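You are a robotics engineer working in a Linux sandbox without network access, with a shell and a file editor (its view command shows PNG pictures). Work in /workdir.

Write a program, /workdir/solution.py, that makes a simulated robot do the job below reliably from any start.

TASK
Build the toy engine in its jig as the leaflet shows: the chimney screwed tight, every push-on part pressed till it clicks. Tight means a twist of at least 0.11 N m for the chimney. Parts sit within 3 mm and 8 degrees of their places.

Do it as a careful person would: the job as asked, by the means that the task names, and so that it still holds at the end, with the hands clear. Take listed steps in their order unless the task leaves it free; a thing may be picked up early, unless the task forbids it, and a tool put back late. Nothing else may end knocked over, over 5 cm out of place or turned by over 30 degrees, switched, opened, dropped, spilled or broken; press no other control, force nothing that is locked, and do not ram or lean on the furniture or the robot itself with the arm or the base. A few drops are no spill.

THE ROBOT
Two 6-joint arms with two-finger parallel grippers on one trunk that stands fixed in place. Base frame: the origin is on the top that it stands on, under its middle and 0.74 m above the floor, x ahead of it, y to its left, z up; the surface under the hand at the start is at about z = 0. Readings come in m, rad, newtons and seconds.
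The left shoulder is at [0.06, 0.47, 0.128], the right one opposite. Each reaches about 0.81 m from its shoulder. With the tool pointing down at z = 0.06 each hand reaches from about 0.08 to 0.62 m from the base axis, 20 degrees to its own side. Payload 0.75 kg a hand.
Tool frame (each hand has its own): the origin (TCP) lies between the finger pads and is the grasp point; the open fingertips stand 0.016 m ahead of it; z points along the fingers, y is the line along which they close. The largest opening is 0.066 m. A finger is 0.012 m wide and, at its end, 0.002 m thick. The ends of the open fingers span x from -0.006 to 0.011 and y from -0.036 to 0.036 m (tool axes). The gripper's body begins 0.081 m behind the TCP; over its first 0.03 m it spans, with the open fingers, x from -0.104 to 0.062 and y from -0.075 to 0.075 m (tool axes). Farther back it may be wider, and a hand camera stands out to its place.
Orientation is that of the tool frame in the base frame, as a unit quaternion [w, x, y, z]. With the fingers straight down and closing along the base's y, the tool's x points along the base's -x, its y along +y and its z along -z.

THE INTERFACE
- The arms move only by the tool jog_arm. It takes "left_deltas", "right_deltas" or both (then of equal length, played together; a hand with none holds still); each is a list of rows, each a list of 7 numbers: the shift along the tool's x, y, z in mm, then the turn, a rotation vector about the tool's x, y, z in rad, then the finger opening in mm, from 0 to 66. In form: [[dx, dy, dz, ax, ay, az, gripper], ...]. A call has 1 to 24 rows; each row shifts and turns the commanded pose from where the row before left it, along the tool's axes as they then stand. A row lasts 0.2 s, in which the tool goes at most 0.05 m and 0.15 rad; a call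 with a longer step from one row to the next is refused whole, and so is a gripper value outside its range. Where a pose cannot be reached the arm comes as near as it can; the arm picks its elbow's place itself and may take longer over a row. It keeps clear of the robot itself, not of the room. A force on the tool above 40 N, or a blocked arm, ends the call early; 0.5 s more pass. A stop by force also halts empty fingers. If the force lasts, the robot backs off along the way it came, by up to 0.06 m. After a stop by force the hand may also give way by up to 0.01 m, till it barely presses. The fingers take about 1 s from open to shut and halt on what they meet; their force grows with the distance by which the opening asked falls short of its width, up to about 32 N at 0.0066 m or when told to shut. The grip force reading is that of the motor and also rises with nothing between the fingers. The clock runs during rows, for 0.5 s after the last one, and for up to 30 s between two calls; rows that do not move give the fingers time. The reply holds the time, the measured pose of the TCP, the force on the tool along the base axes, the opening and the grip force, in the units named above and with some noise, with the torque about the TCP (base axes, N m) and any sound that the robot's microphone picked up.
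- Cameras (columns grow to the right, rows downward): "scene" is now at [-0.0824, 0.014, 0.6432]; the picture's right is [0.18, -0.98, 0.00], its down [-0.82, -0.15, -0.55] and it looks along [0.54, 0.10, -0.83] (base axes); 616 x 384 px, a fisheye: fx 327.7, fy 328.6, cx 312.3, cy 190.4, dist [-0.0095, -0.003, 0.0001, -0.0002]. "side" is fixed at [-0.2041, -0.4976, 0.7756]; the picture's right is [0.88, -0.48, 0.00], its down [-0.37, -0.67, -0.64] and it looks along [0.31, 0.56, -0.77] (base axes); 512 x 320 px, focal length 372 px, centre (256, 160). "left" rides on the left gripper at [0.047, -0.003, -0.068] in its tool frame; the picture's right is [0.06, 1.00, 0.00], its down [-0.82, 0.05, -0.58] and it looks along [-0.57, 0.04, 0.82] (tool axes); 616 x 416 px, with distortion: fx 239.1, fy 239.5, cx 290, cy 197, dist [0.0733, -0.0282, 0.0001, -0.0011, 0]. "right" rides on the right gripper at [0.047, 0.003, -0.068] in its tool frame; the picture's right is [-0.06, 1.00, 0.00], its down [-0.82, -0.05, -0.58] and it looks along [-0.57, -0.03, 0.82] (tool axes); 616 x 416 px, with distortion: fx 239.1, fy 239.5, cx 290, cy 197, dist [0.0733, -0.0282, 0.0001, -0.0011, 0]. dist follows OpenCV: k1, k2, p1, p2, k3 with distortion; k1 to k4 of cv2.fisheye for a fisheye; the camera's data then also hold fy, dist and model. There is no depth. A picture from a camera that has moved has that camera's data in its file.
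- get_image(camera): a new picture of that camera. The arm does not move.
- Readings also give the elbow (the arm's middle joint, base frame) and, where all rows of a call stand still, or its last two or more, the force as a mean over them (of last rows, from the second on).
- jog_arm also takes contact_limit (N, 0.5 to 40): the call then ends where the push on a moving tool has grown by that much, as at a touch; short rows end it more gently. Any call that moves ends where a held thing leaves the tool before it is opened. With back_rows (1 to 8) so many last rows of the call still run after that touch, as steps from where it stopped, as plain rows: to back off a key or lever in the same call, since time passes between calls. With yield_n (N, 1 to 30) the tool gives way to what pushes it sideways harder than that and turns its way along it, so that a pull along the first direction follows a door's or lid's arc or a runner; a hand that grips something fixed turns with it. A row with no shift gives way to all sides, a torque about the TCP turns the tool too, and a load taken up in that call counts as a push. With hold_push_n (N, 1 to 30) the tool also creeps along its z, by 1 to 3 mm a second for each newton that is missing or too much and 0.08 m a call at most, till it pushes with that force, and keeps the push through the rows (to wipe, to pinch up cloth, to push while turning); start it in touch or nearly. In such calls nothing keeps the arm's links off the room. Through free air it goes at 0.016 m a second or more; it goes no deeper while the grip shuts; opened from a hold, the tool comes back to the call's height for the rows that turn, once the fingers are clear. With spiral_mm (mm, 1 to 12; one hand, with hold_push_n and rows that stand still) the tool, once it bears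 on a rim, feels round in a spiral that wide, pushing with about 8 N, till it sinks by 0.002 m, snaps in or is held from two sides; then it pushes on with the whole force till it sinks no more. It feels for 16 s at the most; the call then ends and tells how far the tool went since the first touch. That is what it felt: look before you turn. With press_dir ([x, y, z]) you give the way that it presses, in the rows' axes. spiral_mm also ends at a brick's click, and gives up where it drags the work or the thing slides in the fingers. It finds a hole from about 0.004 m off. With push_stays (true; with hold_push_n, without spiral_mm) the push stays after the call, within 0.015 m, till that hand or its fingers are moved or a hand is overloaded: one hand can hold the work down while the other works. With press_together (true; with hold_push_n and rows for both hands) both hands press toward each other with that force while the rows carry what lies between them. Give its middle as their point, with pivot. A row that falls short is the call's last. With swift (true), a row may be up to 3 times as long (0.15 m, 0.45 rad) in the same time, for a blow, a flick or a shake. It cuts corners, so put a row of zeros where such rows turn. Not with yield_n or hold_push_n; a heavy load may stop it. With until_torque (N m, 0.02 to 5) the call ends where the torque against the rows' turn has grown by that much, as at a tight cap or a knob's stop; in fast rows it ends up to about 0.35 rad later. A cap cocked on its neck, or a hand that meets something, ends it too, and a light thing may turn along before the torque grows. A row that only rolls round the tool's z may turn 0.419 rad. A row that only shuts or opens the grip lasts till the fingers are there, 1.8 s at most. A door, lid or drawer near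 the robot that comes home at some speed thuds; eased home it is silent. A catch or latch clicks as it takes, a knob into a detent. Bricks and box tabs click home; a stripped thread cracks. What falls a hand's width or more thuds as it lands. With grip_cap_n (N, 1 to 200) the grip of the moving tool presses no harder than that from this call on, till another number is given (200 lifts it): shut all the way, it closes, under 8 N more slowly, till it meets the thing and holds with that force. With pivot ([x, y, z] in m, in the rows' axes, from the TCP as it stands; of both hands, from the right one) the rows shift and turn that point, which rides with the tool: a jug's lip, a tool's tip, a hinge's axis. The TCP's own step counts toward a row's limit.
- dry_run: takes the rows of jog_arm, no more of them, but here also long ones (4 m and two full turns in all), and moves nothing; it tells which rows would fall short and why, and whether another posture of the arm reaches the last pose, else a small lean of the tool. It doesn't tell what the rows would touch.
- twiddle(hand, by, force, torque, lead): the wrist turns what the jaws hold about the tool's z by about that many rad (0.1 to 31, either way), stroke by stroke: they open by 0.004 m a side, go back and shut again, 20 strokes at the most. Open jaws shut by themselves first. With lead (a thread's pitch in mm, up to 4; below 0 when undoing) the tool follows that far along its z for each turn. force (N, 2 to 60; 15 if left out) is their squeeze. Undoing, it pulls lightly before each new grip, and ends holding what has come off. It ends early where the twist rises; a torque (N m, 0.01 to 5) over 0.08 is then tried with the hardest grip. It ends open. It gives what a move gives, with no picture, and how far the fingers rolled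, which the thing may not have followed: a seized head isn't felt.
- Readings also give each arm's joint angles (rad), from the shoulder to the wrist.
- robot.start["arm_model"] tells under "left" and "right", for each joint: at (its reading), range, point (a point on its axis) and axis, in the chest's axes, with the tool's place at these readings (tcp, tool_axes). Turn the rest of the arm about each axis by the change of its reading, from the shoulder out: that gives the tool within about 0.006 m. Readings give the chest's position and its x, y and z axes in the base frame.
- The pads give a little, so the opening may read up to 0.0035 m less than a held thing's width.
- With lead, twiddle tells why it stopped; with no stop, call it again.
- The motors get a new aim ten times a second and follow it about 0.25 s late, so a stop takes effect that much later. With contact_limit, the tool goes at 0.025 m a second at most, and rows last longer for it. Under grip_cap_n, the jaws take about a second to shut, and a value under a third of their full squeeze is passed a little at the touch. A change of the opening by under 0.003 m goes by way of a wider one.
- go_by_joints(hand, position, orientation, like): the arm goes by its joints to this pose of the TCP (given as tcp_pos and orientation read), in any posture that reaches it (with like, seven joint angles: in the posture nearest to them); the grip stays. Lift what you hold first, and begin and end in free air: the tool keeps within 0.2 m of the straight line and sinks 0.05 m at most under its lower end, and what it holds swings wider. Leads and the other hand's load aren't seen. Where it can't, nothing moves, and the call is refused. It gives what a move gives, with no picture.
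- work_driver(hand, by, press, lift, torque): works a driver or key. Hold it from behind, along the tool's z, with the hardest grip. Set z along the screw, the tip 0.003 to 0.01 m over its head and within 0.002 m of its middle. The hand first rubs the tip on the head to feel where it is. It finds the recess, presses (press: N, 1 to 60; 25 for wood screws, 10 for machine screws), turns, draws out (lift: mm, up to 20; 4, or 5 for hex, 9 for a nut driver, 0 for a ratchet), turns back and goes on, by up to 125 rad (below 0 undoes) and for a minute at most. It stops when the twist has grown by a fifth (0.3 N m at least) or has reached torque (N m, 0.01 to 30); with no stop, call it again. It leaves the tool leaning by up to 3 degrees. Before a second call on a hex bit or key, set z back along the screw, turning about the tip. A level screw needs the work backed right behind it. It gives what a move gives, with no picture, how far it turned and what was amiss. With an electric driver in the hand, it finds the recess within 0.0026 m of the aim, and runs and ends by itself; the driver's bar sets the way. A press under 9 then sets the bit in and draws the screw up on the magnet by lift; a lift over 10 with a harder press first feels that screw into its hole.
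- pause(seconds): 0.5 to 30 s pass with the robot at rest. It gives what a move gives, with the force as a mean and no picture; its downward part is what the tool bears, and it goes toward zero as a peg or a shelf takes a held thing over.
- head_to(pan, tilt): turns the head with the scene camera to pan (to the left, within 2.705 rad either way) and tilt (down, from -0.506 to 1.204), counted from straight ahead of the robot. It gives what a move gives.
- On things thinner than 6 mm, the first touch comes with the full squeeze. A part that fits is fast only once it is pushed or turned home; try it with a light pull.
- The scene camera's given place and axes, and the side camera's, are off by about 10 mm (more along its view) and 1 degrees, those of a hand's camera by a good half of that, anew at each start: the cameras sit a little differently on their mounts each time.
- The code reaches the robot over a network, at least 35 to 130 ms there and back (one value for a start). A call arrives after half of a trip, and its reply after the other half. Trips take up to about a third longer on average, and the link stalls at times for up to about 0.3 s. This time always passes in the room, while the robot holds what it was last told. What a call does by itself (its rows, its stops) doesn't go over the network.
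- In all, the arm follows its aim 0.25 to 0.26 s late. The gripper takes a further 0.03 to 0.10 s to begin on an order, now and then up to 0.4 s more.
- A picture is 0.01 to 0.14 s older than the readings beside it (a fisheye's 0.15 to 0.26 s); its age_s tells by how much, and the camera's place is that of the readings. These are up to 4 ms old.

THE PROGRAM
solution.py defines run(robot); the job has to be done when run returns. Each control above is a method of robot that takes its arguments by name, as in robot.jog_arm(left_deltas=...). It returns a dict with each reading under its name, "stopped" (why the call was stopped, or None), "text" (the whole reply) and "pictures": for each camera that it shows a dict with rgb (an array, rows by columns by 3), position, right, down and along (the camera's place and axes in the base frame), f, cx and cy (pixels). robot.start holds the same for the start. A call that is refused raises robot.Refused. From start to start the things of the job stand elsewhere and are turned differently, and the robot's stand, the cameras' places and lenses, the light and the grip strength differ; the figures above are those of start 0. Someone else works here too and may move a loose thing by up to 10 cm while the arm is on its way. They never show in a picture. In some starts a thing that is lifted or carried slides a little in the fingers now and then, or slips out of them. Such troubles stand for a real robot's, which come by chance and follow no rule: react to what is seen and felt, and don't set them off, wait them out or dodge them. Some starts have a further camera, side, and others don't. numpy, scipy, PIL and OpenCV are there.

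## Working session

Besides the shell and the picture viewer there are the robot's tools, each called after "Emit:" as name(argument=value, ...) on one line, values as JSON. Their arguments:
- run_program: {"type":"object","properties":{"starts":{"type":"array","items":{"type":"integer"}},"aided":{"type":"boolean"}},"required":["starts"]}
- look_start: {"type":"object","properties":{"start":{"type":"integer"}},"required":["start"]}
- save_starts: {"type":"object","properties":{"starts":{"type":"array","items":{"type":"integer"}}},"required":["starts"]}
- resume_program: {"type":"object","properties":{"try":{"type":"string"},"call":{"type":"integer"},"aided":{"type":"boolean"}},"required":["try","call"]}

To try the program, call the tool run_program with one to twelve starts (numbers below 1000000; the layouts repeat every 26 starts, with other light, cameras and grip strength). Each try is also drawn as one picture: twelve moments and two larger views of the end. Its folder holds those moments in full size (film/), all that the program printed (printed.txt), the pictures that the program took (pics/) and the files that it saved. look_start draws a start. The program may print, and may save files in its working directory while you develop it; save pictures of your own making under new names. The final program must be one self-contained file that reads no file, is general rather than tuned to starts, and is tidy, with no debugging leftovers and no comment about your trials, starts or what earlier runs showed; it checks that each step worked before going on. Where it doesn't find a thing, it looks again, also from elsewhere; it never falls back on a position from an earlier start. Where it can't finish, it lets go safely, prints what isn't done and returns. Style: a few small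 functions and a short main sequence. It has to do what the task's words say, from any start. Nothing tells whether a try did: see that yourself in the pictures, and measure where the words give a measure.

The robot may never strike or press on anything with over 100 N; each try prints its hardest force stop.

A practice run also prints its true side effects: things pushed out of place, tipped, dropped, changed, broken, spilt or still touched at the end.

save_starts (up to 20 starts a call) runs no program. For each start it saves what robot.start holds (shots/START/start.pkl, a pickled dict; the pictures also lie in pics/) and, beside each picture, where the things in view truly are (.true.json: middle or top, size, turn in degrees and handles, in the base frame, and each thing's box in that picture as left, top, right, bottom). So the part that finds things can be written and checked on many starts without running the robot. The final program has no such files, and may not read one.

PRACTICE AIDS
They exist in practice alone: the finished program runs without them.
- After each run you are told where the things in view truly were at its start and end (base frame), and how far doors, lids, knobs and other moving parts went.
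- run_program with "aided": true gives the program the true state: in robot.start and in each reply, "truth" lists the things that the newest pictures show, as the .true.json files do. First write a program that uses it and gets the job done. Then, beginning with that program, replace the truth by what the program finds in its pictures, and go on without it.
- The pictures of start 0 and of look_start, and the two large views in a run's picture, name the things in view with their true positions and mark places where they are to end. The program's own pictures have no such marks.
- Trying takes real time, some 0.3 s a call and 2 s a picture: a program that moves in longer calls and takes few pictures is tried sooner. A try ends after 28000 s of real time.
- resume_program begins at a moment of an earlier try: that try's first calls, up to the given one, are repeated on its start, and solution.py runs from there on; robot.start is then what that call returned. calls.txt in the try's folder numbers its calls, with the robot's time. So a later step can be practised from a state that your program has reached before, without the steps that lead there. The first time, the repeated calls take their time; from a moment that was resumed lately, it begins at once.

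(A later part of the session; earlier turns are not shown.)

```bash
cd /workdir; cat src/a_geometry.py src/b_parts.py
```

```text
from collections import defaultdict, namedtuple
from contextlib import suppress
from functools import cache
from itertools import chain, islice, product

import cv2
import numpy as np
from scipy.ndimage import distance_transform_edt
from scipy.spatial import ConvexHull
from scipy.spatial.transform import Rotation

DEG = np.pi / 180
X, Y, Z = np.eye(3)


class Trouble(Exception):
    """A step did not work."""


# ---------------------------------------------------------------- poses (4 x 4, mm and rad)

def pose(shift=(0, 0, 0), turn=(0, 0, 0)):
    T = np.eye(4)
    T[:3, :3] = cv2.Rodrigues(np.array(turn, float))[0]
    T[:3, 3] = shift
    return T


def flat(x, y, z=0.0, yaw=0.0):
    return pose((x, y, z), (0, 0, yaw))


def raised(T, height):
    return flat(0, 0, height) @ T


def framed(metres, x, y, z):
    """The pose of a frame that the robot gives by its origin and axes."""
    return pose(np.array(metres) * 1000, Rotation.from_matrix(np.c_[x, y, z]).as_rotvec())


def step(six):
    return pose(six[:3], six[3:])


def unstep(T):
    return np.r_[T[:3, 3], Rotation.from_matrix(T[:3, :3]).as_rotvec()]


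def inv(T):
    return np.linalg.inv(T)


def gap(A, B):
    """The shift and turn, along the outer axes, that take pose A to pose B."""
    return np.r_[B[:3, 3] - A[:3, 3], Rotation.from_matrix(B[:3, :3] @ A[:3, :3].T).as_rotvec()]


def between(A, B, mm, rad):
    """Evenly spaced poses on the straight way from A to B, no farther apart than this."""
    way = gap(A, B)
    count = int(np.ceil(max(norm(way[:3]) / mm, norm(way[3:]) / rad, 1e-9)))
    return [pose(share * way[:3]) @ turned(A, share * way[3:]) for share in np.arange(1, count + 1) / count]


def carry(T, points):
    return np.asarray(points) @ T[:3, :3].T + T[:3, 3]


def yaw_of(T):
    return np.arctan2(T[1, 0], T[0, 0])


def tilt_of(T):
    return np.arccos(np.clip(T[2, 2], -1, 1))


def turned(T, turn):
    """The pose turned about its own origin, by a rotation vector along the outer axes."""
    return pose(T[:3, 3], turn) @ pose(-T[:3, 3]) @ T


def norm(v):
    return np.linalg.norm(v, axis=-1)


def unit(v):
    return v / (norm(v)[..., None] + 1e-12)


def best_first(pairs):
    return sorted(pairs, key=lambda pair: -pair[0])


def adjoint(T):
    """Takes a small step in the frame T to the same step in the frame that T is given in."""
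    R = T[:3, :3]
    return np.block([[R, np.cross(T[:3, 3], R.T).T], [np.zeros((3, 3)), R]])


def spread(mm, degrees):
    """Covariance of a small step with these deviations along and about the three axes."""
    return np.diag(np.r_[np.broadcast_to(mm, 3), np.broadcast_to(degrees, 3) * DEG] ** 2)


# ---------------------------------------------------------------- shapes: unions of convex solids

def box(colour, x, y, z):
    return colour, np.array([(a, b, c) for a in x for b in y for c in z], float)


def prism(colour, axis, outline, ends):
    """A convex outline in the other two axes, drawn out along the given one."""
    return colour, np.array([np.insert(np.array(p, float), axis, e) for e in ends for p in outline])


def lathe(colour, axis, middle, *rings, sides=32):
    """A convex solid of revolution from rings given as (radius, place along the axis)."""
    turn = np.arange(sides) * 2 * np.pi / sides
    circle = np.c_[np.cos(turn), np.sin(turn)]
    return colour, np.vstack([np.insert(middle + r * circle, axis, at, axis=1) for r, at in rings])


def mirrored(axis, *solids):
    flip = 1 - 2 * np.eye(3)[axis]
    return [*solids, *[(colour, points * flip) for colour, points in solids]]


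class Shape:
    """Convex solids, with sample points along the edges that may show in a picture."""

    def __init__(self, solids, pitch=1.5):
        self.pieces, self.solids, rows, first = solids, [], [], 0
        for colour, points in solids:
            hull = ConvexHull(points)
            middle = (points.min(0) + points.max(0)) / 2
            planes = np.unique(hull.equations.round(5), axis=0)
            self.solids.append((colour, planes, middle, norm(points - middle).max()))
            for i, (corners, beside) in enumerate(zip(hull.simplices, hull.neighbors)):
                for k, j in enumerate(beside):
                    faces = hull.equations[[i, j], :3]
                    if j > i and faces[0] @ faces[1] < 0.9999:
                        a, b = corners[k - 1], corners[k - 2]
                        count = max(1, round(norm(points[a] - points[b]) / pitch))
                        rows += [(first + a, first + b, (n + 0.5) / count, *faces.ravel()) for n in range(count)]
            first += len(points)
        rows = np.array(rows)
        self.corners = np.vstack([points for _, points in solids])
        self.ends, self.share = rows[:, :2].astype(int), rows[:, 2:3]
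        a, b = self.corners[self.ends.T]
        self.points, self.along = a + self.share * (b - a), unit(b - a)
        self.faces = rows[:, 3:].reshape(-1, 2, 3)
        self.sharp = (self.faces[:, 0] * self.faces[:, 1]).sum(1) < np.cos(33 * DEG)

    def facing(self, eye):
        """Indices of the samples on creases that face the eye, or on the outline seen from it."""
        front = (np.einsum('nfk,nk->nf', self.faces, eye - self.points) > 0).sum(1)
        return np.flatnonzero((front == 1) | ((front == 2) & self.sharp))


def cast(things, rays):
    """Range, colour and normal of what each ray from the camera meets first among (shape, pose) things."""
    reach, colours, normals = np.full(len(rays), 1e4), np.zeros((len(rays), 3)), np.zeros((len(rays), 3))
    for shape, T in things:
        eye, local = inv(T)[:3, 3], rays @ T[:3, :3]
        for colour, planes, middle, radius in shape.solids:
            near = np.flatnonzero(norm(middle - eye) ** 2 - np.maximum(local @ (middle - eye), 0) ** 2 < radius ** 2)
            if len(near):
                slope = local[near] @ planes[:, :3].T
                t = -(planes[:, :3] @ eye + planes[:, 3]) / np.where(slope == 0, 1e-12, slope)
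                entries = np.where(slope < 0, t, -1e9)
                entry = entries.max(1)
                hit = (entry > 0) & (entry < np.where(slope >= 0, t, 1e9).min(1)) & (entry < reach[near])
                reach[near[hit]], colours[near[hit]] = entry[hit], colour
                normals[near[hit]] = planes[entries[hit].argmax(1), :3] @ T[:3, :3].T
    return reach, colours, normals


def clearance(points, things, far=30.0):
    """How far each point lies outside all (shape, pose) things, up to far."""
    least = np.full(points.shape[:-1], far)
    for shape, T in things:
        local = carry(inv(T), points)
        near = ((local > shape.corners.min(0) - far) & (local < shape.corners.max(0) + far)).all(-1)
        for _, planes, _, _ in shape.solids if near.any() else ():
            least[near] = np.minimum(least[near], (local[near] @ planes[:, :3].T + planes[:, 3]).max(1))
    return least


# ---------------------------------------------------------------- the things (x to the engine's front, z up)

TABLE, WOOD, WHITE, STEEL = (105, 138, 168), (222, 200, 135), (235, 232, 230), (145, 145, 145)
GREY, BLACK, DARK, SHADED = (115, 115, 115), (55, 55, 58), (30, 30, 30), (100, 80, 20)
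RED, GREEN, BLUE, YELLOW, BRASS = (215, 55, 55), (55, 145, 70), (35, 70, 150), (235, 190, 50), (190, 150, 50)


def bevelled(colour, x, y, z, bevel):
    """A box with all its edges cut off."""
    corners = box(colour, x, y, z)[1]
    inward = bevel * np.sign(corners.mean(0) - corners)
    return colour, np.vstack([corners + inward * (1 - axis) for axis in np.eye(3)])


def hole(colour, radius):
    """How a hole in a part's underside looks."""
    return lathe(colour, 2, (0, 0), (radius, -0.02), (radius, 1), sides=16)


def jig():
    def wall(inner, outer):
        return [(inner, 5.3), (outer, 5.3), (outer, 30.7), (inner + 1.9, 30.7), (inner, 27.1)]
    return [box(WOOD, (-109.7, 109.7), (-41.7, 41.7), (0, 5.3)), box(WOOD, (-85.6, 85.6), (-18.7, 18.7), (5.3, 21.4)),
            prism(RED, 2, [(96.5, -9.1), (96.5, 9.1), (107.7, 0)], (5.3, 5.4)),
            prism(WOOD, 1, wall(85.6, 94), (-27, 27)), *mirrored(1, prism(WOOD, 1, wall(85.6, 94) * np.array([-1, 1]), (5, 27))),
            *mirrored(0, *mirrored(1, prism(WOOD, 0, wall(20.6, 27), (72, 85.6)),
                                   lathe(STEEL, 2, (101.9, 34), (3.6, 5.3), (3.6, 5.9), sides=16)))]


def rack():
    return [box(WOOD, (-84.7, 84.7), (-33.8, 33.8), (0, 4.2)),
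            *mirrored(0, lathe(STEEL, 2, (77.9, 0), (3.6, 4.2), (3.6, 5), sides=16))]


def chassis():
    ends = [-82.6, *[axle + side for axle in (-40, 4, 48) for side in (-2.5, 2.5)], 82.6]
    flanks = [prism(GREY, 1, [(a, 5), (b, 5), (b, 14.9), (b - 2.6 * (b < 82), 19.9), (a + 2.6 * (a > -82), 19.9), (a, 14.9)],
                    (17.6, 20)) for a, b in zip(ends[::2], ends[1::2])]
    return [box(GREY, (-85, 82.6), (-20, 20), (0, 2.4)), box(GREY, (-85, -82.6), (-20, 20), (2.4, 19.9)),
            box(RED, (82.6, 85), (-20, 20), (0, 19.9)), box(GREY, (-98, -95), (-3, 3), (4.8, 10.8)),
            box(GREY, (-80, -54), (-10, 10), (2.4, 8.3)), box(GREY, (-53.5, -51.8), (-9, 9), (2.4, 12.5)),
            box(GREY, (-82.5, -80.6), (-9, 9), (2.4, 15.9)), box(GREY, (-25.4, -23.7), (-6.5, 6.5), (2.4, 23)),
            box(RED, (30.3, 31.7), (-6.5, 6.5), (22, 23)), box(BLACK, (30.3, 31.7), (-6.5, 6.5), (2.4, 22)),
            box(BRASS, (28.4, 30.3), (-3.5, 3.5), (13.9, 20.5)),
            *[box(GREY, x, (-7.5, 7.5), (2.4, 10.8)) for x in ((-18.6, -12.2), (18.1, 24.5))],
            *[box(GREY, x, (-10.5, 10.5), (2.4, 12.3)) for x in ((52.3, 53.8), (77.6, 79.1))],
            *mirrored(1, *flanks, box(GREY, (-82.6, 82.6), (17.6, 20), (2.4, 5)),
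                      box(GREY, (-80, -74.5), (10.6, 12.6), (2.4, 17.5)), box(GREY, (56.7, 74.7), (11.9, 13.4), (2.4, 12.3)),
                      *[box(GREY, x, (7.6, 9.8), (2.4, 19.6)) for x in ((-18.6, -12.2), (18.1, 24.5))])]


def wheelset(colour):
    return [lathe(STEEL, 1, (0, 0), (2, -21.3), (2, 21.3), sides=12),
            *mirrored(1, lathe(colour, 1, (0, 0), (17.3, 22.5), (17.3, 28.4)), lathe(colour, 1, (0, 0), (18.9, 21.3), (18.9, 22.5)))]


def motor():
    outline = [(a * y, 7.5 + b * z) for y, z in ((9.6, 2.3), (6.5, 7.4)) for a in (-1, 1) for b in (-1, 1)]
    return [prism(RED, 0, outline, (-23, -18.8)), prism(STEEL, 0, outline, (-18.8, 1.6)),
            lathe(WHITE, 0, (0, 7.5), (2.6, 9.5), (2.6, 24), sides=16), *mirrored(1, box(BRASS, (-23, -20), (2.5, 4.7), (14, 15)))]


def footplate():
    def pad(back, front, half):
        return RED, np.vstack([box(RED, (back + d, front - d), (d - half, half - d), [z])[1] for z, d in ((16.6, 0), (21.9, 1.4))])
    return [box(RED, (-84.8, 84.8), (-28.9, 28.9), (14.6, 16.6)), *mirrored(1, box(RED, (-84.8, 84.8), (17.8, 20), (4.5, 14.6))),
            *mirrored(0, *mirrored(1, box(RED, (77, 82), (14, 17), (0, 4.5)))),
            pad(-81.2, -64.1, 19.8), pad(-54.7, -23.1, 21.7), lathe(RED, 2, (55.8, 0), (3.2, 16.6), (3.2, 58), sides=16),
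            lathe(STEEL, 2, (55.8, 0), (2.9, 58), (2.9, 68.5), sides=16),
            lathe(RED, 2, (-2, 0), (2.4, 16.6), (2.4, 23.8), sides=16), lathe(RED, 2, (78.3, 0), (2.1, 16.6), (2.1, 21.7), sides=16)]


def boiler():
    return [lathe(GREEN, 0, (0, 22.8), (18, -44), (18, 17.5)), lathe(BLACK, 0, (0, 22.8), (18, 17.5), (18, 43.3)),
            box(GREEN, (-44, 43), (-11.7, 11.7), (0, 10.3)),
            *[lathe(BRASS, 0, (0, 22.8), (18.2, x - 1), (18.2, x + 1)) for x in (-39.1, -20.2, 8.7)],
            lathe(GREEN, 2, (-7.2, 0), (9.5, 30), (9.5, 41.8)), lathe(GREEN, 2, (-7.2, 0), (2.7, 41.8), (2.7, 48.7), sides=16),
            lathe(BLACK, 2, (28.7, 0), (9.8, 30), (9.8, 41.8)), lathe(DARK, 2, (28.7, 0), (3.7, 41), (3.7, 41.82), sides=16),
            lathe(GREY, 0, (0, 22.8), (13.5, 43), (13.5, 44))]


def cab():
    return [*[wall for z in ((0, 22.7), (37, 43.8)) for wall in (*mirrored(0, box(BLUE, (16.6, 19), (-25, 25), z)),
                                                                 *mirrored(1, box(BLUE, (-16.6, 16.6), (22.6, 25), z)))],
            *mirrored(0, *mirrored(1, box(BLUE, (16.6, 19), (17.1, 25), (22.7, 37)), box(BLUE, (12.1, 16.6), (22.6, 25), (22.7, 37))))]


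def roof():
    arch = [(27.5 * s, 14.3 - 5.7 * s * s) for s in np.linspace(-1, 1, 11)]
    return [prism(WHITE, 0, [(-27.5, 6.3), (27.5, 6.3), *arch], (-20.5, 20.5)), box(WHITE, (-15, 15), (-20.5, 20.5), (0, 6.3))]


def post():
    pole = np.vstack([lathe(GREY, 2, (x, 0), (24, z), sides=16)[1] for x, z in ((0, 90), (-80, 420))])
    return [lathe(GREY, 2, (0, 0), (54, 0), (54, 50), sides=16), lathe(GREY, 2, (0, 0), (32, 50), (32, 100), sides=16), (GREY, pole)]


def finger():
    tip, root = box(DARK, (-2.8, 7.3), (0.1, 1.3), [16])[1], box(DARK, (-12.4, 18.3), (0.1, 26), [-40])[1]
    return [(DARK, np.vstack([tip, root])), box(DARK, (-14, 19), (0, 60), (-65, -38))]


SHAPES = {name: Shape(solids) for name, solids in {
    'jig': jig(), 'rack': rack(), 'chassis': chassis(), 'motor': motor(), 'footplate': footplate(), 'boiler': boiler(),
    'cab': cab(), 'roof': roof(), 'wheelset': wheelset(RED),
    'geared wheelset': [*wheelset(BLACK), lathe(WHITE, 1, (0, 0), (5.1, -2.9), (5.1, 2.9), sides=16)],
    'weight': [bevelled(STEEL, (-11, 11), (-11, 11), (0, 22), 1)],
    'cell': [lathe(GREEN, 0, (0, 7), (7, -25), (7, 13)), lathe(STEEL, 0, (0, 7), (7, 13), (7, 23.8))],
    'chimney': [lathe(BLACK, 2, (0, 0), (9.3, 0), (9.3, 2), (7.6, 4)), lathe(BLACK, 2, (0, 0), (7.6, 4), (7.6, 15)), hole(DARK, 3),
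                lathe(BLACK, 2, (0, 0), (7.6, 15), (11.5, 22), (11.5, 28.9)), lathe(DARK, 2, (0, 0), (8, 28), (8, 28.92))],
    'dome': [lathe(YELLOW, 2, (0, 0), (9.4, 0), (9.4, 10.8), (8, 14.9), (5, 17.2), (0.5, 18)), hole(SHADED, 3.1)],
    'headlamp': [bevelled(WHITE, (-5.5, 5.5), (-7, 7), (0, 18), 0.8), lathe(YELLOW, 0, (0, 11.2), (4.3, 5.2), (4.3, 6.3), sides=16),
                 hole(STEEL, 2.5)],
    'bunker': [*mirrored(0, box(YELLOW, (9.1, 11.4), (-23, 23), (0, 23.7))), box(DARK, (-9.1, 9.1), (-20.6, 20.6), (16, 21.2)),
               *mirrored(1, box(YELLOW, (-9.1, 9.1), (20.6, 23), (0, 23.7)))],
    'leaflet': [prism(WHITE, 0, [(-96.5, 0), (37.5, 265), (96.5, 0)], (-210, 210))],
    'post': post(),
    'shoulder': [lathe(DARK, 2, (0, 0), (88, 0), (80, 115), (65, 180), sides=16), lathe(DARK, 2, (0, 0), (113, 0), (113, 4), sides=16)],
    'finger': finger(), 'other finger': mirrored(1, *finger())[2:]}.items()}


def alone(name, T=np.eye(4)):
    return [(SHAPES[name], T)]


def placed(group, T):
    return [(shape, T @ inside) for shape, inside in group]


def fingers(gap_mm):
    return alone('finger', flat(0, gap_mm / 2)) + alone('other finger', flat(0, -gap_mm / 2))


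# The leaflet's steps. seat: the part's place (x, z) in the chassis; hold: where the fingertips lie on it (x, z);
# entry: how high over its seat it may first touch; hover: how high it is lined up;
# leans: by how many degrees the hand may lean to the front as it puts the part on, the best first.
Part = namedtuple('Part', 'name seat hold width entry hover leans clicks', defaults=(False,))
BED, DECK, RACK = 21.4, 32, 26
WORKS = [Part('chassis', (0, 0), (-6, 4), 40, 10, 25, (0, 10, 20, 28, -10)),
         Part('geared wheelset', (-40, 7.7), (0, -10), 57, 31, 46, (0,)),
         Part('wheelset', (4, 7.7), (0, -10), 57, 31, 46, (0,)),
         Part('wheelset', (48, 7.7), (0, -10), 57, 31, 46, (0,)),
         Part('motor', (-56.5, 8.3), (-9, 4.5), 19.5, 10, 28, (0, 12)),
         Part('weight', (65.7, 2.4), (0, 13), 22, 11, 34, (0, -12)),
         Part('cell', (2.8, 10.8), (0, 3.5), 14, 13, 28, (0, 10, 18), True)]
BODY = [Part('footplate', (0, DECK - 16.6), (-18, 11), 58, 7, 22, (0, 10, 20, -8), True),
        Part('boiler', (27.1, DECK), (21, 15), 36, 53, 64, (0, 10)),
        Part('chimney', (55.8, DECK + 41.8), (0, 8), 20, 11, 24, (0,)),
        Part('dome', (19.9, DECK + 41.8), (0, 2.5), 19, 8, 22, (0,), True),
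        Part('headlamp', (78.3, DECK), (2, 3), 14, 7, 30, (20,), True),
        Part('bunker', (-72.6, DECK), (0, 6), 46, 7, 22, (12, 20), True),
        Part('cab', (-38.9, DECK), (0, 20), 50, 7, 50, (6, 16), True),
        Part('roof', (-38.9, DECK + 37.5), (0, 3.5), 55, 7, 22, (6, 16), True)]
SLOTS = dict(zip(WORKS[1:4], (0, -52, 52)))


def middle_of(name):
    corners = SHAPES[name].corners
    return (corners.min(0) + corners.max(0)) / 2


def size_of(name):
    return norm(SHAPES[name].corners - middle_of(name)).max()


@cache
def twins(name):
    """The turns that bring a part onto itself."""
    spin = np.arange(0, 360, 6)[:, None] * DEG
    turns = {'cell': spin * X, 'chimney': spin * Z, 'dome': spin * Z,
             'weight': Rotation.create_group('O').as_rotvec()}.get(name, spin[::60] * Z)
    if 'wheelset' in name:
        turns = np.vstack([spin * Y, np.pi * (np.cos(spin / 2) * X + np.sin(spin / 2) * Z)])
    if name in ('bunker', 'cab', 'roof'):
        turns = spin[::30] * Z
    return np.array([pose(middle_of(name), turn) @ pose(-middle_of(name)) for turn in turns])


@cache
def rests(name):
    """The poses in which a part can lie on the table at the origin, the upright one first."""
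    ups = {'chassis': [Y, -Y, -Z], 'geared wheelset': [Y], 'wheelset': [Y], 'motor': [-Z, X, Y + 0.3 * Z, -Y + 0.3 * Z],
           'footplate': [Y - Z / 2, -Y - Z / 2, X / 3 - Z], 'boiler': [X, -X, *[side * Y + z * Z for side in (1, -1) for z in (-0.6, 0.3)]],
           'chimney': [Y + Z / 10, -Z], 'dome': [Y, -Z], 'headlamp': [X, -X, Y, -Y, -Z], 'bunker': [X, Y, -Z],
           'cab': [X, Y, -Z], 'roof': [-Z]}.get(name, [])
    turns = [pose(turn=Rotation.align_vectors([Z], [up])[0].as_rotvec()) for up in [Z, *ups]]
    return [pose(-carry(T, middle_of(name)) * (1, 1, 0) - carry(T, SHAPES[name].corners)[:, 2].min() * Z) @ T for T in turns]
```

```bash
cd /workdir; cat src/d_arm.py src/e_calibration.py
```

```text
# ---------------------------------------------------------------- the arms

JOINTS = [0, 1, 3, 4, 5, 6]
TRAIL = np.array([1.5, 11, 6, 2, 2.5, 2.5]) / 1000  # how far friction keeps each joint behind its aim (rad)
STIFFNESS = np.array([43, 265, 227, 10, 37, 10])  # N m / rad
FINGERS_DOWN = pose(turn=np.pi * Y)
PAD = flat(2.3, 0, 16)  # the middle of the fingertips in the tool's frame


class Arm:
    """One arm. Its true joint angles are the read ones plus offsets; all poses asked of it are true ones."""

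    def __init__(self, robot, side):
        start, model = robot.start, robot.start['arm_model'][side]
        chest = framed(start['chest position'], *start['chest axes'])
        self.robot, self.side, self.opening, self.held, self.clicked = robot, side, 66.0, None, False
        self.axes = unit(np.array(model['axis'])[JOINTS] @ chest[:3, :3].T)
        self.pivots = carry(chest, np.array(model['point'])[JOINTS] * 1000)
        self.outward, self.elbow_room = np.sign(self.pivots[0, 1]), 40
        self.rest, self.limits = np.array(model['at'])[JOINTS], np.array(model['range'])[JOINTS]
        self.rest_tool = chest @ framed(model['tcp'], *model['tool_axes'])
        self.given_mount = inv(self.rest_tool) @ View(start['pictures'][side]).given
        self.mount, self.offsets = self.given_mount, np.zeros(6)
        self.note(start)
        self.command = pose(self.tool[:3, 3] + 6 * Z) @ FINGERS_DOWN
        self.sag, self.trail = self.joints - self.solve(self.command, self.joints), TRAIL

    def chain(self, joints):
        """The tool's pose at these joint angles, and how each joint moves it."""
        T, axes, pivots = np.eye(4), [], []
        for axis, pivot, angle in zip(self.axes, self.pivots, joints - self.rest):
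            axes.append(T[:3, :3] @ axis)
            pivots.append(carry(T, pivot))
            T = T @ pose(pivot, axis * angle) @ pose(-pivot)
        T = T @ self.rest_tool
        return T, np.c_[np.cross(axes, T[:3, 3] - pivots), axes].T

    def solve(self, target, joints):
        """The joint angles near these that give the pose, or None."""
        for _ in range(25):
            T, slopes = self.chain(joints)
            change = np.linalg.lstsq(slopes, gap(T, target), rcond=None)[0]
            joints = joints + change / max(1, abs(change).max() / 0.4)
            if abs(change).max() < 1e-4:
                return joints
        return None

    def note(self, reply):
        w, *xyz = reply[self.side + '_orientation']
        read = pose(np.array(reply[self.side + '_tcp_pos']) * 1000, Rotation.from_quat([*xyz, w]).as_rotvec())
        rough = np.array(reply[self.side + '_joint angles'])[JOINTS]
        fine = self.solve(read, rough)
        self.joints = rough if fine is None else fine
        self.gap = reply[self.side + '_finger_gap'] * 1000
        self.twist = -read[:3, 2] @ reply[self.side + '_torque']
        self.clicked |= 'heard: snap' in reply['text']
        self.reply = reply

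    @property
    def tool(self):
        return self.chain(self.joints + self.offsets)[0]

    @property
    def aim(self):
        """The read joint angles at which the arm would come to rest but for friction."""
        joints = self.solve(self.command, self.joints)
        return self.joints if joints is None else joints + self.sag

    def look(self):
        """A new picture, with the pose of the camera that took it."""
        view = View(self.robot.get_image(camera=self.side)['pictures'][self.side])
        view.joints, view.pose, view.fingers = self.joints, self.tool @ self.mount, placed(fingers(self.gap), inv(self.mount))
        view.expect([])
        return view

    def deltas(self, poses):
        return {self.side + '_deltas': [[*unstep(inv(a) @ b).tolist(), float(self.opening)] for a, b in zip(poses, poses[1:])]}

    def send(self, aims, **options):
        """Plays these aims; tells whether they ran to their end. A stop that was not asked for is a trouble."""
        poses = [self.command]
        for aim in aims:
            poses += between(poses[-1], self.chain(aim - self.sag)[0], 48, 0.145)
        for first in range(0, len(poses) - 1, 24):
            self.note(self.robot.jog_arm(**self.deltas(poses[first:first + 25]), **options))
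            stop = self.reply['stopped'] or 'out of reach' * ('out of reach' in self.reply['text'])
            if stop:
                self.command = self.chain(self.joints)[0]
                if 'grew' in stop:
                    return False
                if 'left the tool' in stop:
                    self.held = None
                raise Trouble(stop)
        self.command = poses[-1]
        return True

    def route(self, targets, pace):
        """Read joint angles along straight lines through these poses, or None where one is out of reach."""
        T, joints, way = self.tool, self.joints + self.offsets, []
        for target in targets:
            for T in between(T, target, pace, pace / 300):
                joints = self.solve(T, joints)
                if joints is None or ((joints - self.offsets)[:, None] * (1, -1) < self.limits * (1, -1) + 0.02).any():
                    return None
                way.append(joints - self.offsets)
        return way

    def heading(self, T):
        """The tool's turn about the upright, counted so that the wrist does not pass its stop."""
        swing = np.arctan2(*(T[:3, 3] - self.pivots[0])[1::-1])
        return swing + (yaw_of(T @ FINGERS_DOWN) - swing + np.pi) % (2 * np.pi) - np.pi

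    def strain(self, poses):
        """What each pose costs for a nearly straight arm, or for an elbow that sticks out past the table."""
        shoulder, elbow, _, wrist = self.pivots[1:5]
        upper, fore, hand = norm(np.diff([shoulder, elbow, wrist, self.rest_tool[:3, 3]], axis=0))
        way = np.array(poses)[:, :3] @ (0, 0, -hand, 1) - shoulder
        span, level = norm(way), norm(way[:, :2])
        rise = np.arctan2(way[:, 2], level) + np.arccos(np.clip((upper ** 2 + span ** 2 - fore ** 2) / (2 * upper * span), -1, 1))
        out = self.outward * upper * np.cos(rise) * way[:, 1] / level - self.elbow_room
        return np.maximum(out + 35, 0) ** 2 / 25 + np.where(out > 0, np.inf, 0) + np.maximum(span + 20 - upper - fore, 0) ** 2 / 5

    def allows(self, targets):
        """Whether the arm can pass through these poses without meeting the robot."""
        way = self.route(targets, 120)
        if way is None or len(way) > 24:
            return False
        poses = [self.command, *[self.chain(joints - self.sag)[0] for joints in way]]
        return 'would fall short' not in self.robot.dry_run(**self.deltas(poses))['text']

    def go(self, *targets, pace=35, free=True):
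        """Moves through these poses, each joint's aim leading it by as much as it trails; learns that in free air."""
        way = self.route(targets, pace)
        if way is None:
            raise Trouble('out of reach')
        before = [self.joints, *way][-min(len(way) + 1, 3)]
        moves = np.diff([self.joints, *way], axis=0)
        sense = np.clip(np.where(abs(moves) > 0.001, moves, way - self.joints) / 0.001, -1, 1)
        aims = list(way + sense * self.trail)
        self.send(aims + aims[-1:] * 2)
        if free:
            lag, moved = aims[-1] - self.joints, self.joints - before
            sense = np.sign(np.where(abs(moved) > 0.002, moved, lag))
            excess = lag - np.where(abs(moved) > 0.002, sense * self.trail, lag.clip(-self.trail, self.trail))
            self.sag = self.sag - 0.6 * excess
            self.trail = (self.trail + 0.1 * sense * excess * (pace < 10)).clip(0.5 * TRAIL, 1.6 * TRAIL)

    def ease(self, target, within=(0.5, 0.6, 1.5)):
        """Creeps to a pose nearby till it is within so many mm."""
        for _ in range(5):
            if (abs(gap(self.tool, target)) > np.r_[within, [0.6 * DEG] * 3]).any():
                self.go(target, pace=4)

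    def grip(self, opening):
        self.opening = min(opening, 66)
        self.send([self.aim] * 3)

    def push(self, force):
        """Bears down with this force (N) and none sideways, by aiming the soft joints beyond where they are."""
        torque = self.chain(self.joints + self.offsets)[1][2] * -force / 1000
        aim = self.joints + torque / STIFFNESS + self.trail * np.clip(torque, -1, 1)
        self.send([*np.linspace(self.aim, aim, 5)[1:], aim, aim])


# ---------------------------------------------------------------- calibration

JOINT_ERRORS = np.array([0.7, 0.5, 0.7, 2, 2, 2.5]) * DEG


def calibrate(arms, jig, sightings):
    """Sets the arms' joint offsets and camera mounts that explain the sightings best; gives the jig's pose.

    A sighting is an arm, its read joint angles (None for its own fingers), a fitted pose and that pose's doubt.
    """
    usual = np.r_[30, 30, 1, 0.002, 0.002, 0.1, np.tile(np.r_[JOINT_ERRORS, [5] * 3, [0.6 * DEG] * 3], len(arms))]
    errors = np.zeros(len(usual))
    for round_ in range(8):
        rows, misses = [np.diag(1 / usual)], [errors / usual]
        for arm, joints, seen, doubt in sightings:
            own, slopes = 6 + 12 * arms.index(arm), np.zeros((6, len(usual)))
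            T = arm.given_mount @ step(errors[own + 6:own + 12]) @ seen
            slopes[:, own + 6:own + 12] = adjoint(inv(seen))
            if joints is not None:
                tool, by_joint = arm.chain(joints + errors[own:own + 6])
                slopes[:, :6] = -np.eye(6)
                slopes[:, own:own + 6] = adjoint(inv(T) @ pose(turn=-unstep(tool)[3:])) @ by_joint
                T = inv(jig @ step(errors[:6])) @ tool @ T
            scale = inv(np.linalg.cholesky(doubt))
            if round_ > 2:
                scale /= np.sqrt(1 + (norm(scale @ unstep(T)) / 4) ** 2)
            rows.append(scale @ slopes)
            misses.append(scale @ unstep(T))
        errors -= np.linalg.lstsq(np.vstack(rows), np.concatenate(misses), rcond=None)[0]
    for arm, own in zip(arms, errors[6:].reshape(-1, 12)):
        arm.offsets, arm.mount = own[:6], arm.given_mount @ step(own[6:])
    return jig @ step(errors[:6])


def viewpoint(arm, point, distance, yaw=0, pitch=0, roll=0):
    """A tool pose from which the hand's camera sees a point between the fingers (angles in degrees)."""
    T = (flat(0, 0, 0, (yaw - 90) * arm.outward * DEG) @ pose(turn=-pitch * DEG * Y)
         @ pose(turn=-roll * arm.outward * DEG * X) @ FINGERS_DOWN)
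    T[:3, 3] = point - T[:3, :3] @ (arm.mount[:3, 3] + distance * unit(np.array([-0.42, 0, 0.9])))
    return T


def learn_arm(bench, arm, first_guess, sightings):
    """Looks at the jig from many sides to learn where the hand and its camera truly are."""
    good = 0
    for *angles, roll in ((270, 0, 0, 0), (250, 30, 8, 0), (250, -30, 8, 0), (280, 0, 25, 0), (220, 0, -18, 0),
                          (220, 0, 0, 18), (220, 0, 0, -14), (170, 0, 0, 0)):
        if not bench.visit(arm, [viewpoint(arm, bench.jig[:3, 3], *angles, roll + more) for more in (0, 8, 16, 26)]):
            continue
        view = arm.look()
        guess, doubt = bench.jig, doubt_at(bench.jig, view.pose, 4, 2 if good < 3 else 1)
        if not good:
            for _, found in Looks(alone('jig')).find([view], bench.jig[:3, 3], 80, count=1):
                guess = found @ flat(0, 0, 0, np.pi * (found[:2, 0] @ guess[:2, 0] < 0))
            doubt = spread((8, 8, 12), (3, 3, 4))
        fit = Fit(view, alone('jig'), inv(view.pose) @ guess, doubt, view.fingers)
        say('jig', angles, fit.quality)
        if fit.quality > 0.55:
            good += 1
            sightings.append((arm, view.joints, fit.pose, 2 * fit.doubt + doubt_at(bench.jig, view.pose, 0.7, 0.15)))
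            if good > 3:
                fit = Fit(view, fingers(66), inv(arm.mount), doubt_at(arm.tool, view.pose, 2, 0.3))
                sightings += [(arm, None, fit.pose, 9 * fit.doubt + spread(0.3, 0.3))] * bool(fit.quality > 0.5)
            bench.jig = calibrate(bench.arms, first_guess, sightings)
    say('learnt', six(bench.jig), arm.offsets / DEG, six(inv(arm.given_mount) @ arm.mount))
    if good < 5:
        raise Trouble(f'the {arm.side} hand does not see the jig well enough')
```

```bash
cd /workdir; cat src/f_bench.py src/h_main.py
```

```text
# ---------------------------------------------------------------- the work place

HAND = np.vstack([Shape([solid], 14).points for solid in (
    box(DARK, (-24, 24), (-75, 75), (-111, -81)), box(DARK, (-112, -20), (-22, 22), (-150, -95)),
    box(DARK, (20, 62), (-14, 14), (-90, -60)), box(DARK, (-40, 40), (-40, 40), (-230, -111)))])
FINGER = Shape([(DARK, np.vstack([box(DARK, (-4, 8.5), (0, 2), [16])[1], box(DARK, (-19, 25), (0, 30), [-40])[1]]))], 5).points
HEAD_TURNS = ((0, 1.2), (0.8, 1.1), (-0.8, 1.1), (0, 0.8), (2, 1.2), (-2, 1.2))


def seat_of(part):
    return flat(part.seat[0], 0, part.seat[1])


def centre_of(part, T):
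    return carry(T, middle_of(part.name))


@cache
def looks(name, rest):
    return Looks(alone(name, rests(name)[rest]))


class Bench:
    """The robot, and what it knows of the things round it."""

    def __init__(self, robot):
        self.robot, self.arms = robot, [Arm(robot, 'left'), Arm(robot, 'right')]
        self.jig = self.engine = self.table = None
        self.todo, self.loose, self.fallen, self.built = WORKS + BODY, {}, {}, []
        self.fixtures = alone('post') + [(SHAPES['shoulder'], flat(*arm.pivots[0, :2])) for arm in self.arms]

    def others(self, but=None):
        """All things that stand about, as (shape, pose) pairs."""
        loose = [(SHAPES[part.name], T) for part, T in self.loose.items() if part != but]
        return self.fixtures + loose + placed(self.built, self.engine)

    def lose(self, part, where):
        """Notes that a part, last at this pose, may now lie anyhow."""
        self.loose.pop(part, None)
        self.fallen[part] = where

    def room(self, arm, poses, opening, but=None):
        """How near the hand, with what it holds, comes to anything at each of these poses."""
        points = [HAND, FINGER + (0, opening / 2, 0), FINGER * (1, -1, 1) - (0, opening / 2, 0)]
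        if arm.held is not None and but is None:
            load = SHAPES[self.todo[0].name].points
            for swing in (-0.2, 0.2):
                points.append(carry(turned(PAD, swing * Y) @ inv(PAD) @ arm.held, load[::len(load) // 120 + 1]))
        points = np.array([carry(T, np.vstack(points)) for T in poses])
        return np.minimum(clearance(points, self.others(but)).min(1), points[:, :len(HAND), 2].min(1) + 2)

    def plan(self, arm, target, then=()):
        """The way up, across and down to a pose that keeps clearest of everything and allows what comes then."""
        start, ways = arm.tool, []
        spin = (arm.heading(target) - arm.heading(start)) / 2 * Z
        for height in (0, 75, 95, 120, 150, 190, 240):
            first, last = (raised(T, max(height - T[2, 3], 0)) for T in (start, target))
            half = gap(turned(first, spin), turned(last, -spin)) / 2
            middle = pose(half[:3]) @ turned(turned(first, spin), half[3:])
            away = unit((middle[:3, 3] - arm.pivots[0]) * (1, 1, 0))
            for aside in (0 * X, half[:3] * (1, -1, 0), half[:3] * (-1, 1, 0), 60 * X, -60 * X, 50 * away, 110 * away):
                way = [first, pose(aside) @ middle, last, target]
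                poses = [T for a, b in zip([start, *way], way) for T in between(a, b, 15, 0.12)]
                strain = arm.strain(poses)[2:].sum() / 4
                if strain < np.inf:
                    crowding = np.maximum(22 - self.room(arm, poses, max(arm.opening, arm.gap)), 0)
                    ways.append((-len(poses) - strain - (crowding ** 2).sum() / 8, way))
        return next((way for _, way in best_first(ways)[:6] if arm.allows([*way, *then])), None)

    def travel(self, arm, target):
        way = self.plan(arm, target)
        if way is None:
            raise Trouble('no clear way')
        say('way', [T[:3, 3].round() for T in way])
        arm.go(*way)

    def visit(self, arm, targets):
        """Goes to the first of these poses that is free and can be reached; tells whether there was one."""
        for target in targets:
            way = self.room(arm, [target], 66)[0] > 15 and self.plan(arm, target)
            if way:
                arm.go(*way)
                return True
        return False

    def park(self, arm):
        """Takes the hand out of the way, and out of the view of the head's camera."""
        target = flat(250, 440 * arm.outward, 140, -90 * DEG * arm.outward) @ FINGERS_DOWN
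        if norm(gap(arm.tool, target)[:3]) < 60:
            return
        if self.jig is None:
            arm.go(flat(240, arm.tool[1, 3], 200) @ FINGERS_DOWN, target)
        else:
            self.travel(arm, target)

    def head_views(self):
        """Pictures from the head in one direction after another, set right by the jig once that is known."""
        for pan, tilt in HEAD_TURNS:
            for arm in self.arms:
                self.park(arm)
            self.robot.head_to(pan=pan, tilt=tilt)
            view = View(self.robot.get_image(camera='scene')['pictures']['scene'])
            if self.jig is not None:
                group = alone('jig') + placed(self.built, flat(0, 0, BED))
                fit = Fit(view, group, inv(view.pose) @ self.jig, doubt_at(self.jig, view.pose, (10, 10, 15), 1))
                say('anchor', fit.quality, six(inv(view.pose) @ self.jig @ inv(fit.pose)))
                view.pose = self.jig @ inv(fit.pose) if fit.quality > 0.35 else view.pose
            yield view

    def find(self, group, least, bias=0.08):
        """Where a large thing stands, and the picture that shows it; None if no picture does."""
        for view in self.head_views():
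            middle, heading = (np.zeros(3), 0) if self.jig is None else (self.jig[:3, 3], yaw_of(self.jig))
            for score, T in Looks(group).find([view], middle, 520, heading, bias)[:1]:
                say('large', score, six(T))
                if score > least:
                    return T, view
        return None, None

    def find_jig(self):
        """The jig's front is the end with the red arrow."""
        T, view = self.find(alone('jig'), 0.25)
        if T is None:
            raise Trouble('the jig is not to be seen')
        arrow = np.array([[(end * x, y, 5.4) for x in (98, 101, 104) for y in (-3, 0, 3)] for end in (1, -1)])
        redness = sample(view.tints, view.project(carry(inv(view.pose) @ T, arrow)))[..., 0].max(1)
        say('arrow', redness)
        self.jig = T @ flat(0, 0, 0, np.pi * redness.argmax())

    def find_table(self):
        """The table's outline, which also tells how far the elbows may stick out."""
        view = next(self.head_views())
        grid = np.stack(np.meshgrid(np.arange(-700, 700, 10), np.arange(-900, 900, 10), [0]), -1)[:, :, 0]
        points = carry(inv(view.pose), grid)
        table = (sample(view.like(TABLE), view.project(points)) > 0.3) & view.shows(points)
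        table = grid[cv2.morphologyEx(table.astype(np.uint8), cv2.MORPH_OPEN, np.ones((3, 3))) > 0, :2]
        self.table = ConvexHull(table).equations
        for arm in self.arms:
            arm.elbow_room = np.percentile(arm.outward * (table[:, 1] - arm.pivots[0, 1]), 99.7) - 85
            say('elbow room', arm.elbow_room)

    def find_fixtures(self):
        """The leaflet on its stand, and the rack with the wheelsets."""
        self.fixtures = self.fixtures[:3] + alone('jig', self.jig)
        leaflet, _ = self.find(alone('leaflet'), 0.2, bias=1)
        rack, _ = self.find(alone('rack') + [(SHAPES[part.name], flat(x, 0, RACK)) for part, x in SLOTS.items()], 0.1)
        if leaflet is not None:
            self.fixtures += alone('leaflet', leaflet)
        if rack is not None:
            rack = rack @ flat(0, 0, 0, np.pi * (rack[:2, 0] @ self.jig[:2, 0] < 0))
            self.fixtures += alone('rack', rack)
            self.loose = {part: rack @ flat(x, 0, RACK) for part, x in SLOTS.items()}

    def margin(self, points):
        """How far inside the table's edge the outermost of these points lies."""
        return -(np.atleast_2d(points)[:, :2] @ self.table[:, :2].T + self.table[:, 2]).max()

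    def spot(self, views, part, middle, radius):
        """Where a part may lie, as (score, pose) pairs: upright, unless it has fallen; askew only if two views show it."""
        found, others = [], self.others(part)
        for view in views:
            view.expect(others)
        for i, rest in enumerate(rests(part.name)[:None if part in self.fallen else 1]):
            for score, T in looks(part.name, i).find(views, middle, radius, yaw_of(self.jig), count=6 // len(views), askew=len(views) > 1):
                centre = centre_of(part, T @ rest)[None]
                if self.margin(centre) > -20 and clearance(centre, others)[0] > (0 if part in self.fallen else 6):
                    found.append((score * (0.88 if i else 1), T @ rest))
        return best_first(found)

    def survey(self):
        """Finds the parts on the table, the large ones first, looking round till all are found."""
        for view in self.head_views():
            for part in sorted(set(self.todo) - set(self.loose), key=lambda part: (-size_of(part.name), part)):
                for score, T in self.spot([view], part, self.jig[:3, 3], 520)[:1]:
                    say('survey', part.name, score, six(T))
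                    if score > 0.1:
                        self.loose[part] = T
            if len(self.loose) == len(self.todo):
                return


# ---------------------------------------------------------------- finding a part that was moved or fell

def hand_views(bench, arm, point, distance, most):
    """Pictures of a point from different sides, as far as the hand can go there."""
    views, arm.opening = [], 66
    for pitch, roll in ((0, 0), (0, 26), (26, 0), (-22, 10), (22, 32), (0, -22)):
        if len(views) < most and bench.visit(arm, [viewpoint(arm, point, distance, yaw, pitch, roll) for yaw in (0, 30, -30, 60)]):
            views.append(arm.look())
    return views


def explain(bench, views, part, where):
    """(score, pose) pairs for the part, the best first: just where it was thought to lie, or anywhere near."""
    found, rest = bench.spot(views, part, centre_of(part, where), 110), rests(part.name)
    twin, i = max(product(where @ twins(part.name), range(len(rest))), key=lambda pair: pair[0][2, :3] @ rest[pair[1]][2, :3])
    score, T = looks(part.name, i).judge(views, twin @ inv(rest[i]), askew=len(views) > 1)
    say('explain', score, [(round(score, 2), six(inv(where) @ T).round()) for score, T in found[:3]])
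    return best_first([(score * (1.1 if len(views) == 1 else 0.85), T @ rest[i]), *found])


def leads(bench, arm, part, last):
    """Poses at which a lost part may be: where it was last, then what wide pictures show, the nearer the likelier."""
    yield last
    tried = [centre_of(part, last)]
    wide = (view for point in [tried[0] * (1, 1, 0), *[carry(bench.jig, (x, y, 0)) for x in (-230, 230, 0) for y in (-80, 120)]]
            for view in hand_views(bench, arm, point, 280, 1))
    for view in chain(islice(wide, 1), bench.head_views(), wide):
        found, before = bench.spot([view], part, tried[0], 480), len(tried)
        for score, T in best_first((score / (1 + norm(gap(last, T)[:2]) / 400), T) for score, T in found):
            if score > 0.05 and len(tried) < before + 2 and norm((centre_of(part, T) - tried)[:, :2]).min() > 25:
                say('lead', score, six(T))
                tried.append(centre_of(part, T))
                yield T


def search_for(bench, arm, part):
    """Checks one lead after another from close by, asking less of the pictures the longer it takes."""
    found = []
    for count, where in enumerate(leads(bench, arm, part, bench.fallen.setdefault(part, bench.jig))):
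        views = hand_views(bench, arm, centre_of(part, where), 140 + size_of(part.name), 2)
        found = best_first(found + explain(bench, views, part, where)) if views else found
        if found and found[0][0] > 0.24 * 0.85 ** count:
            break
    if not found or found[0][0] < 0.08:
        raise Trouble('it is not to be seen')
    say('FOUND', part.name, found[0][0], six(found[0][1]))
    bench.loose[part] = found[0][1]


def get_clear(bench, arm, part):
    """After a trouble: rises, and stands the part aside if it is still in the hand."""
    if arm.held is None or arm.gap < 5:
        bench.lose(part, bench.loose.get(part, flat(*(arm.tool @ PAD)[:2, 3]) @ rests(part.name)[0]))
        return let_go(arm)
    arm.go(raised(arm.tool, 30), pace=5, free=False)
    with suppress(Trouble):
        see_held(bench, arm, arm.look(), 2)
    put_aside(bench, arm, part)


def clear_away(bench, arm):
    """Sets down what the hand still holds, on a free spot or else where it is, and parks the hand."""
    if arm.held is not None:
        with suppress(Trouble):
            get_clear(bench, arm, bench.todo[0])
    if arm.held is not None:
        with suppress(Trouble):
            arm.send(arm.route([raised(arm.tool, 18 - arm.tool[2, 3])], 4) or [], contact_limit=6)
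            let_go(arm)
    with suppress(Trouble):
        bench.park(arm)


def take(bench, arm, part):
    """Picks the part up, first righting or shifting it where it lies awkwardly."""
    for _ in range(4):
        if pick(bench, arm, part):
            return
        put_aside(bench, arm, part)
    raise Trouble('it lies awkwardly')


def put_on(bench, part):
    """Does one step of the leaflet with the arm on that end of the jig, beginning again after a trouble."""
    idle, arm = sorted(bench.arms, key=lambda arm: (arm.pivots[0] @ bench.jig[:3, 0]) * (1 if part in BODY else -1))
    bench.park(idle)
    troubles = 0
    while troubles < 6:
        try:
            if troubles:
                get_clear(bench, arm, part)
            bench.engine = raised(bench.jig, BED)
            take(bench, arm, part)
            line_up(bench, arm, part)
            insert(bench, arm, part)
            if part.name == 'chimney':
                screw_down(bench, arm, part)
            let_go(arm)
            return check_seat(bench, arm, part)
        except Trouble as trouble:
            troubles += 1
            print(f'{part.name}: {trouble}')
            say('TROUBLE', part.name, trouble, six(arm.tool), arm.gap)
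    raise Trouble(f'the {part.name} could not be put on')


def get_ready(bench):
    """Finds the jig and what stands round it, and calibrates both arms on the jig."""
    bench.find_jig()
    bench.find_fixtures()
    first_guess, sightings = bench.jig, []
    for arm in bench.arms:
        learn_arm(bench, arm, first_guess, sightings)
        bench.park(arm)
    bench.find_table()
    bench.find_fixtures()
    bench.survey()


def run(robot):
    bench = Bench(robot)
    try:
        get_ready(bench)
        for part in list(bench.todo):
            checkpoint(bench)
            put_on(bench, part)
            bench.built += alone(part.name, seat_of(part))
            bench.todo.remove(part)
        print('The engine is built.')
    except Trouble as trouble:
        print(f'Stopped: {trouble}. Not put on:', ', '.join(part.name for part in bench.todo))
    for arm in bench.arms:
        clear_away(bench, arm)
```

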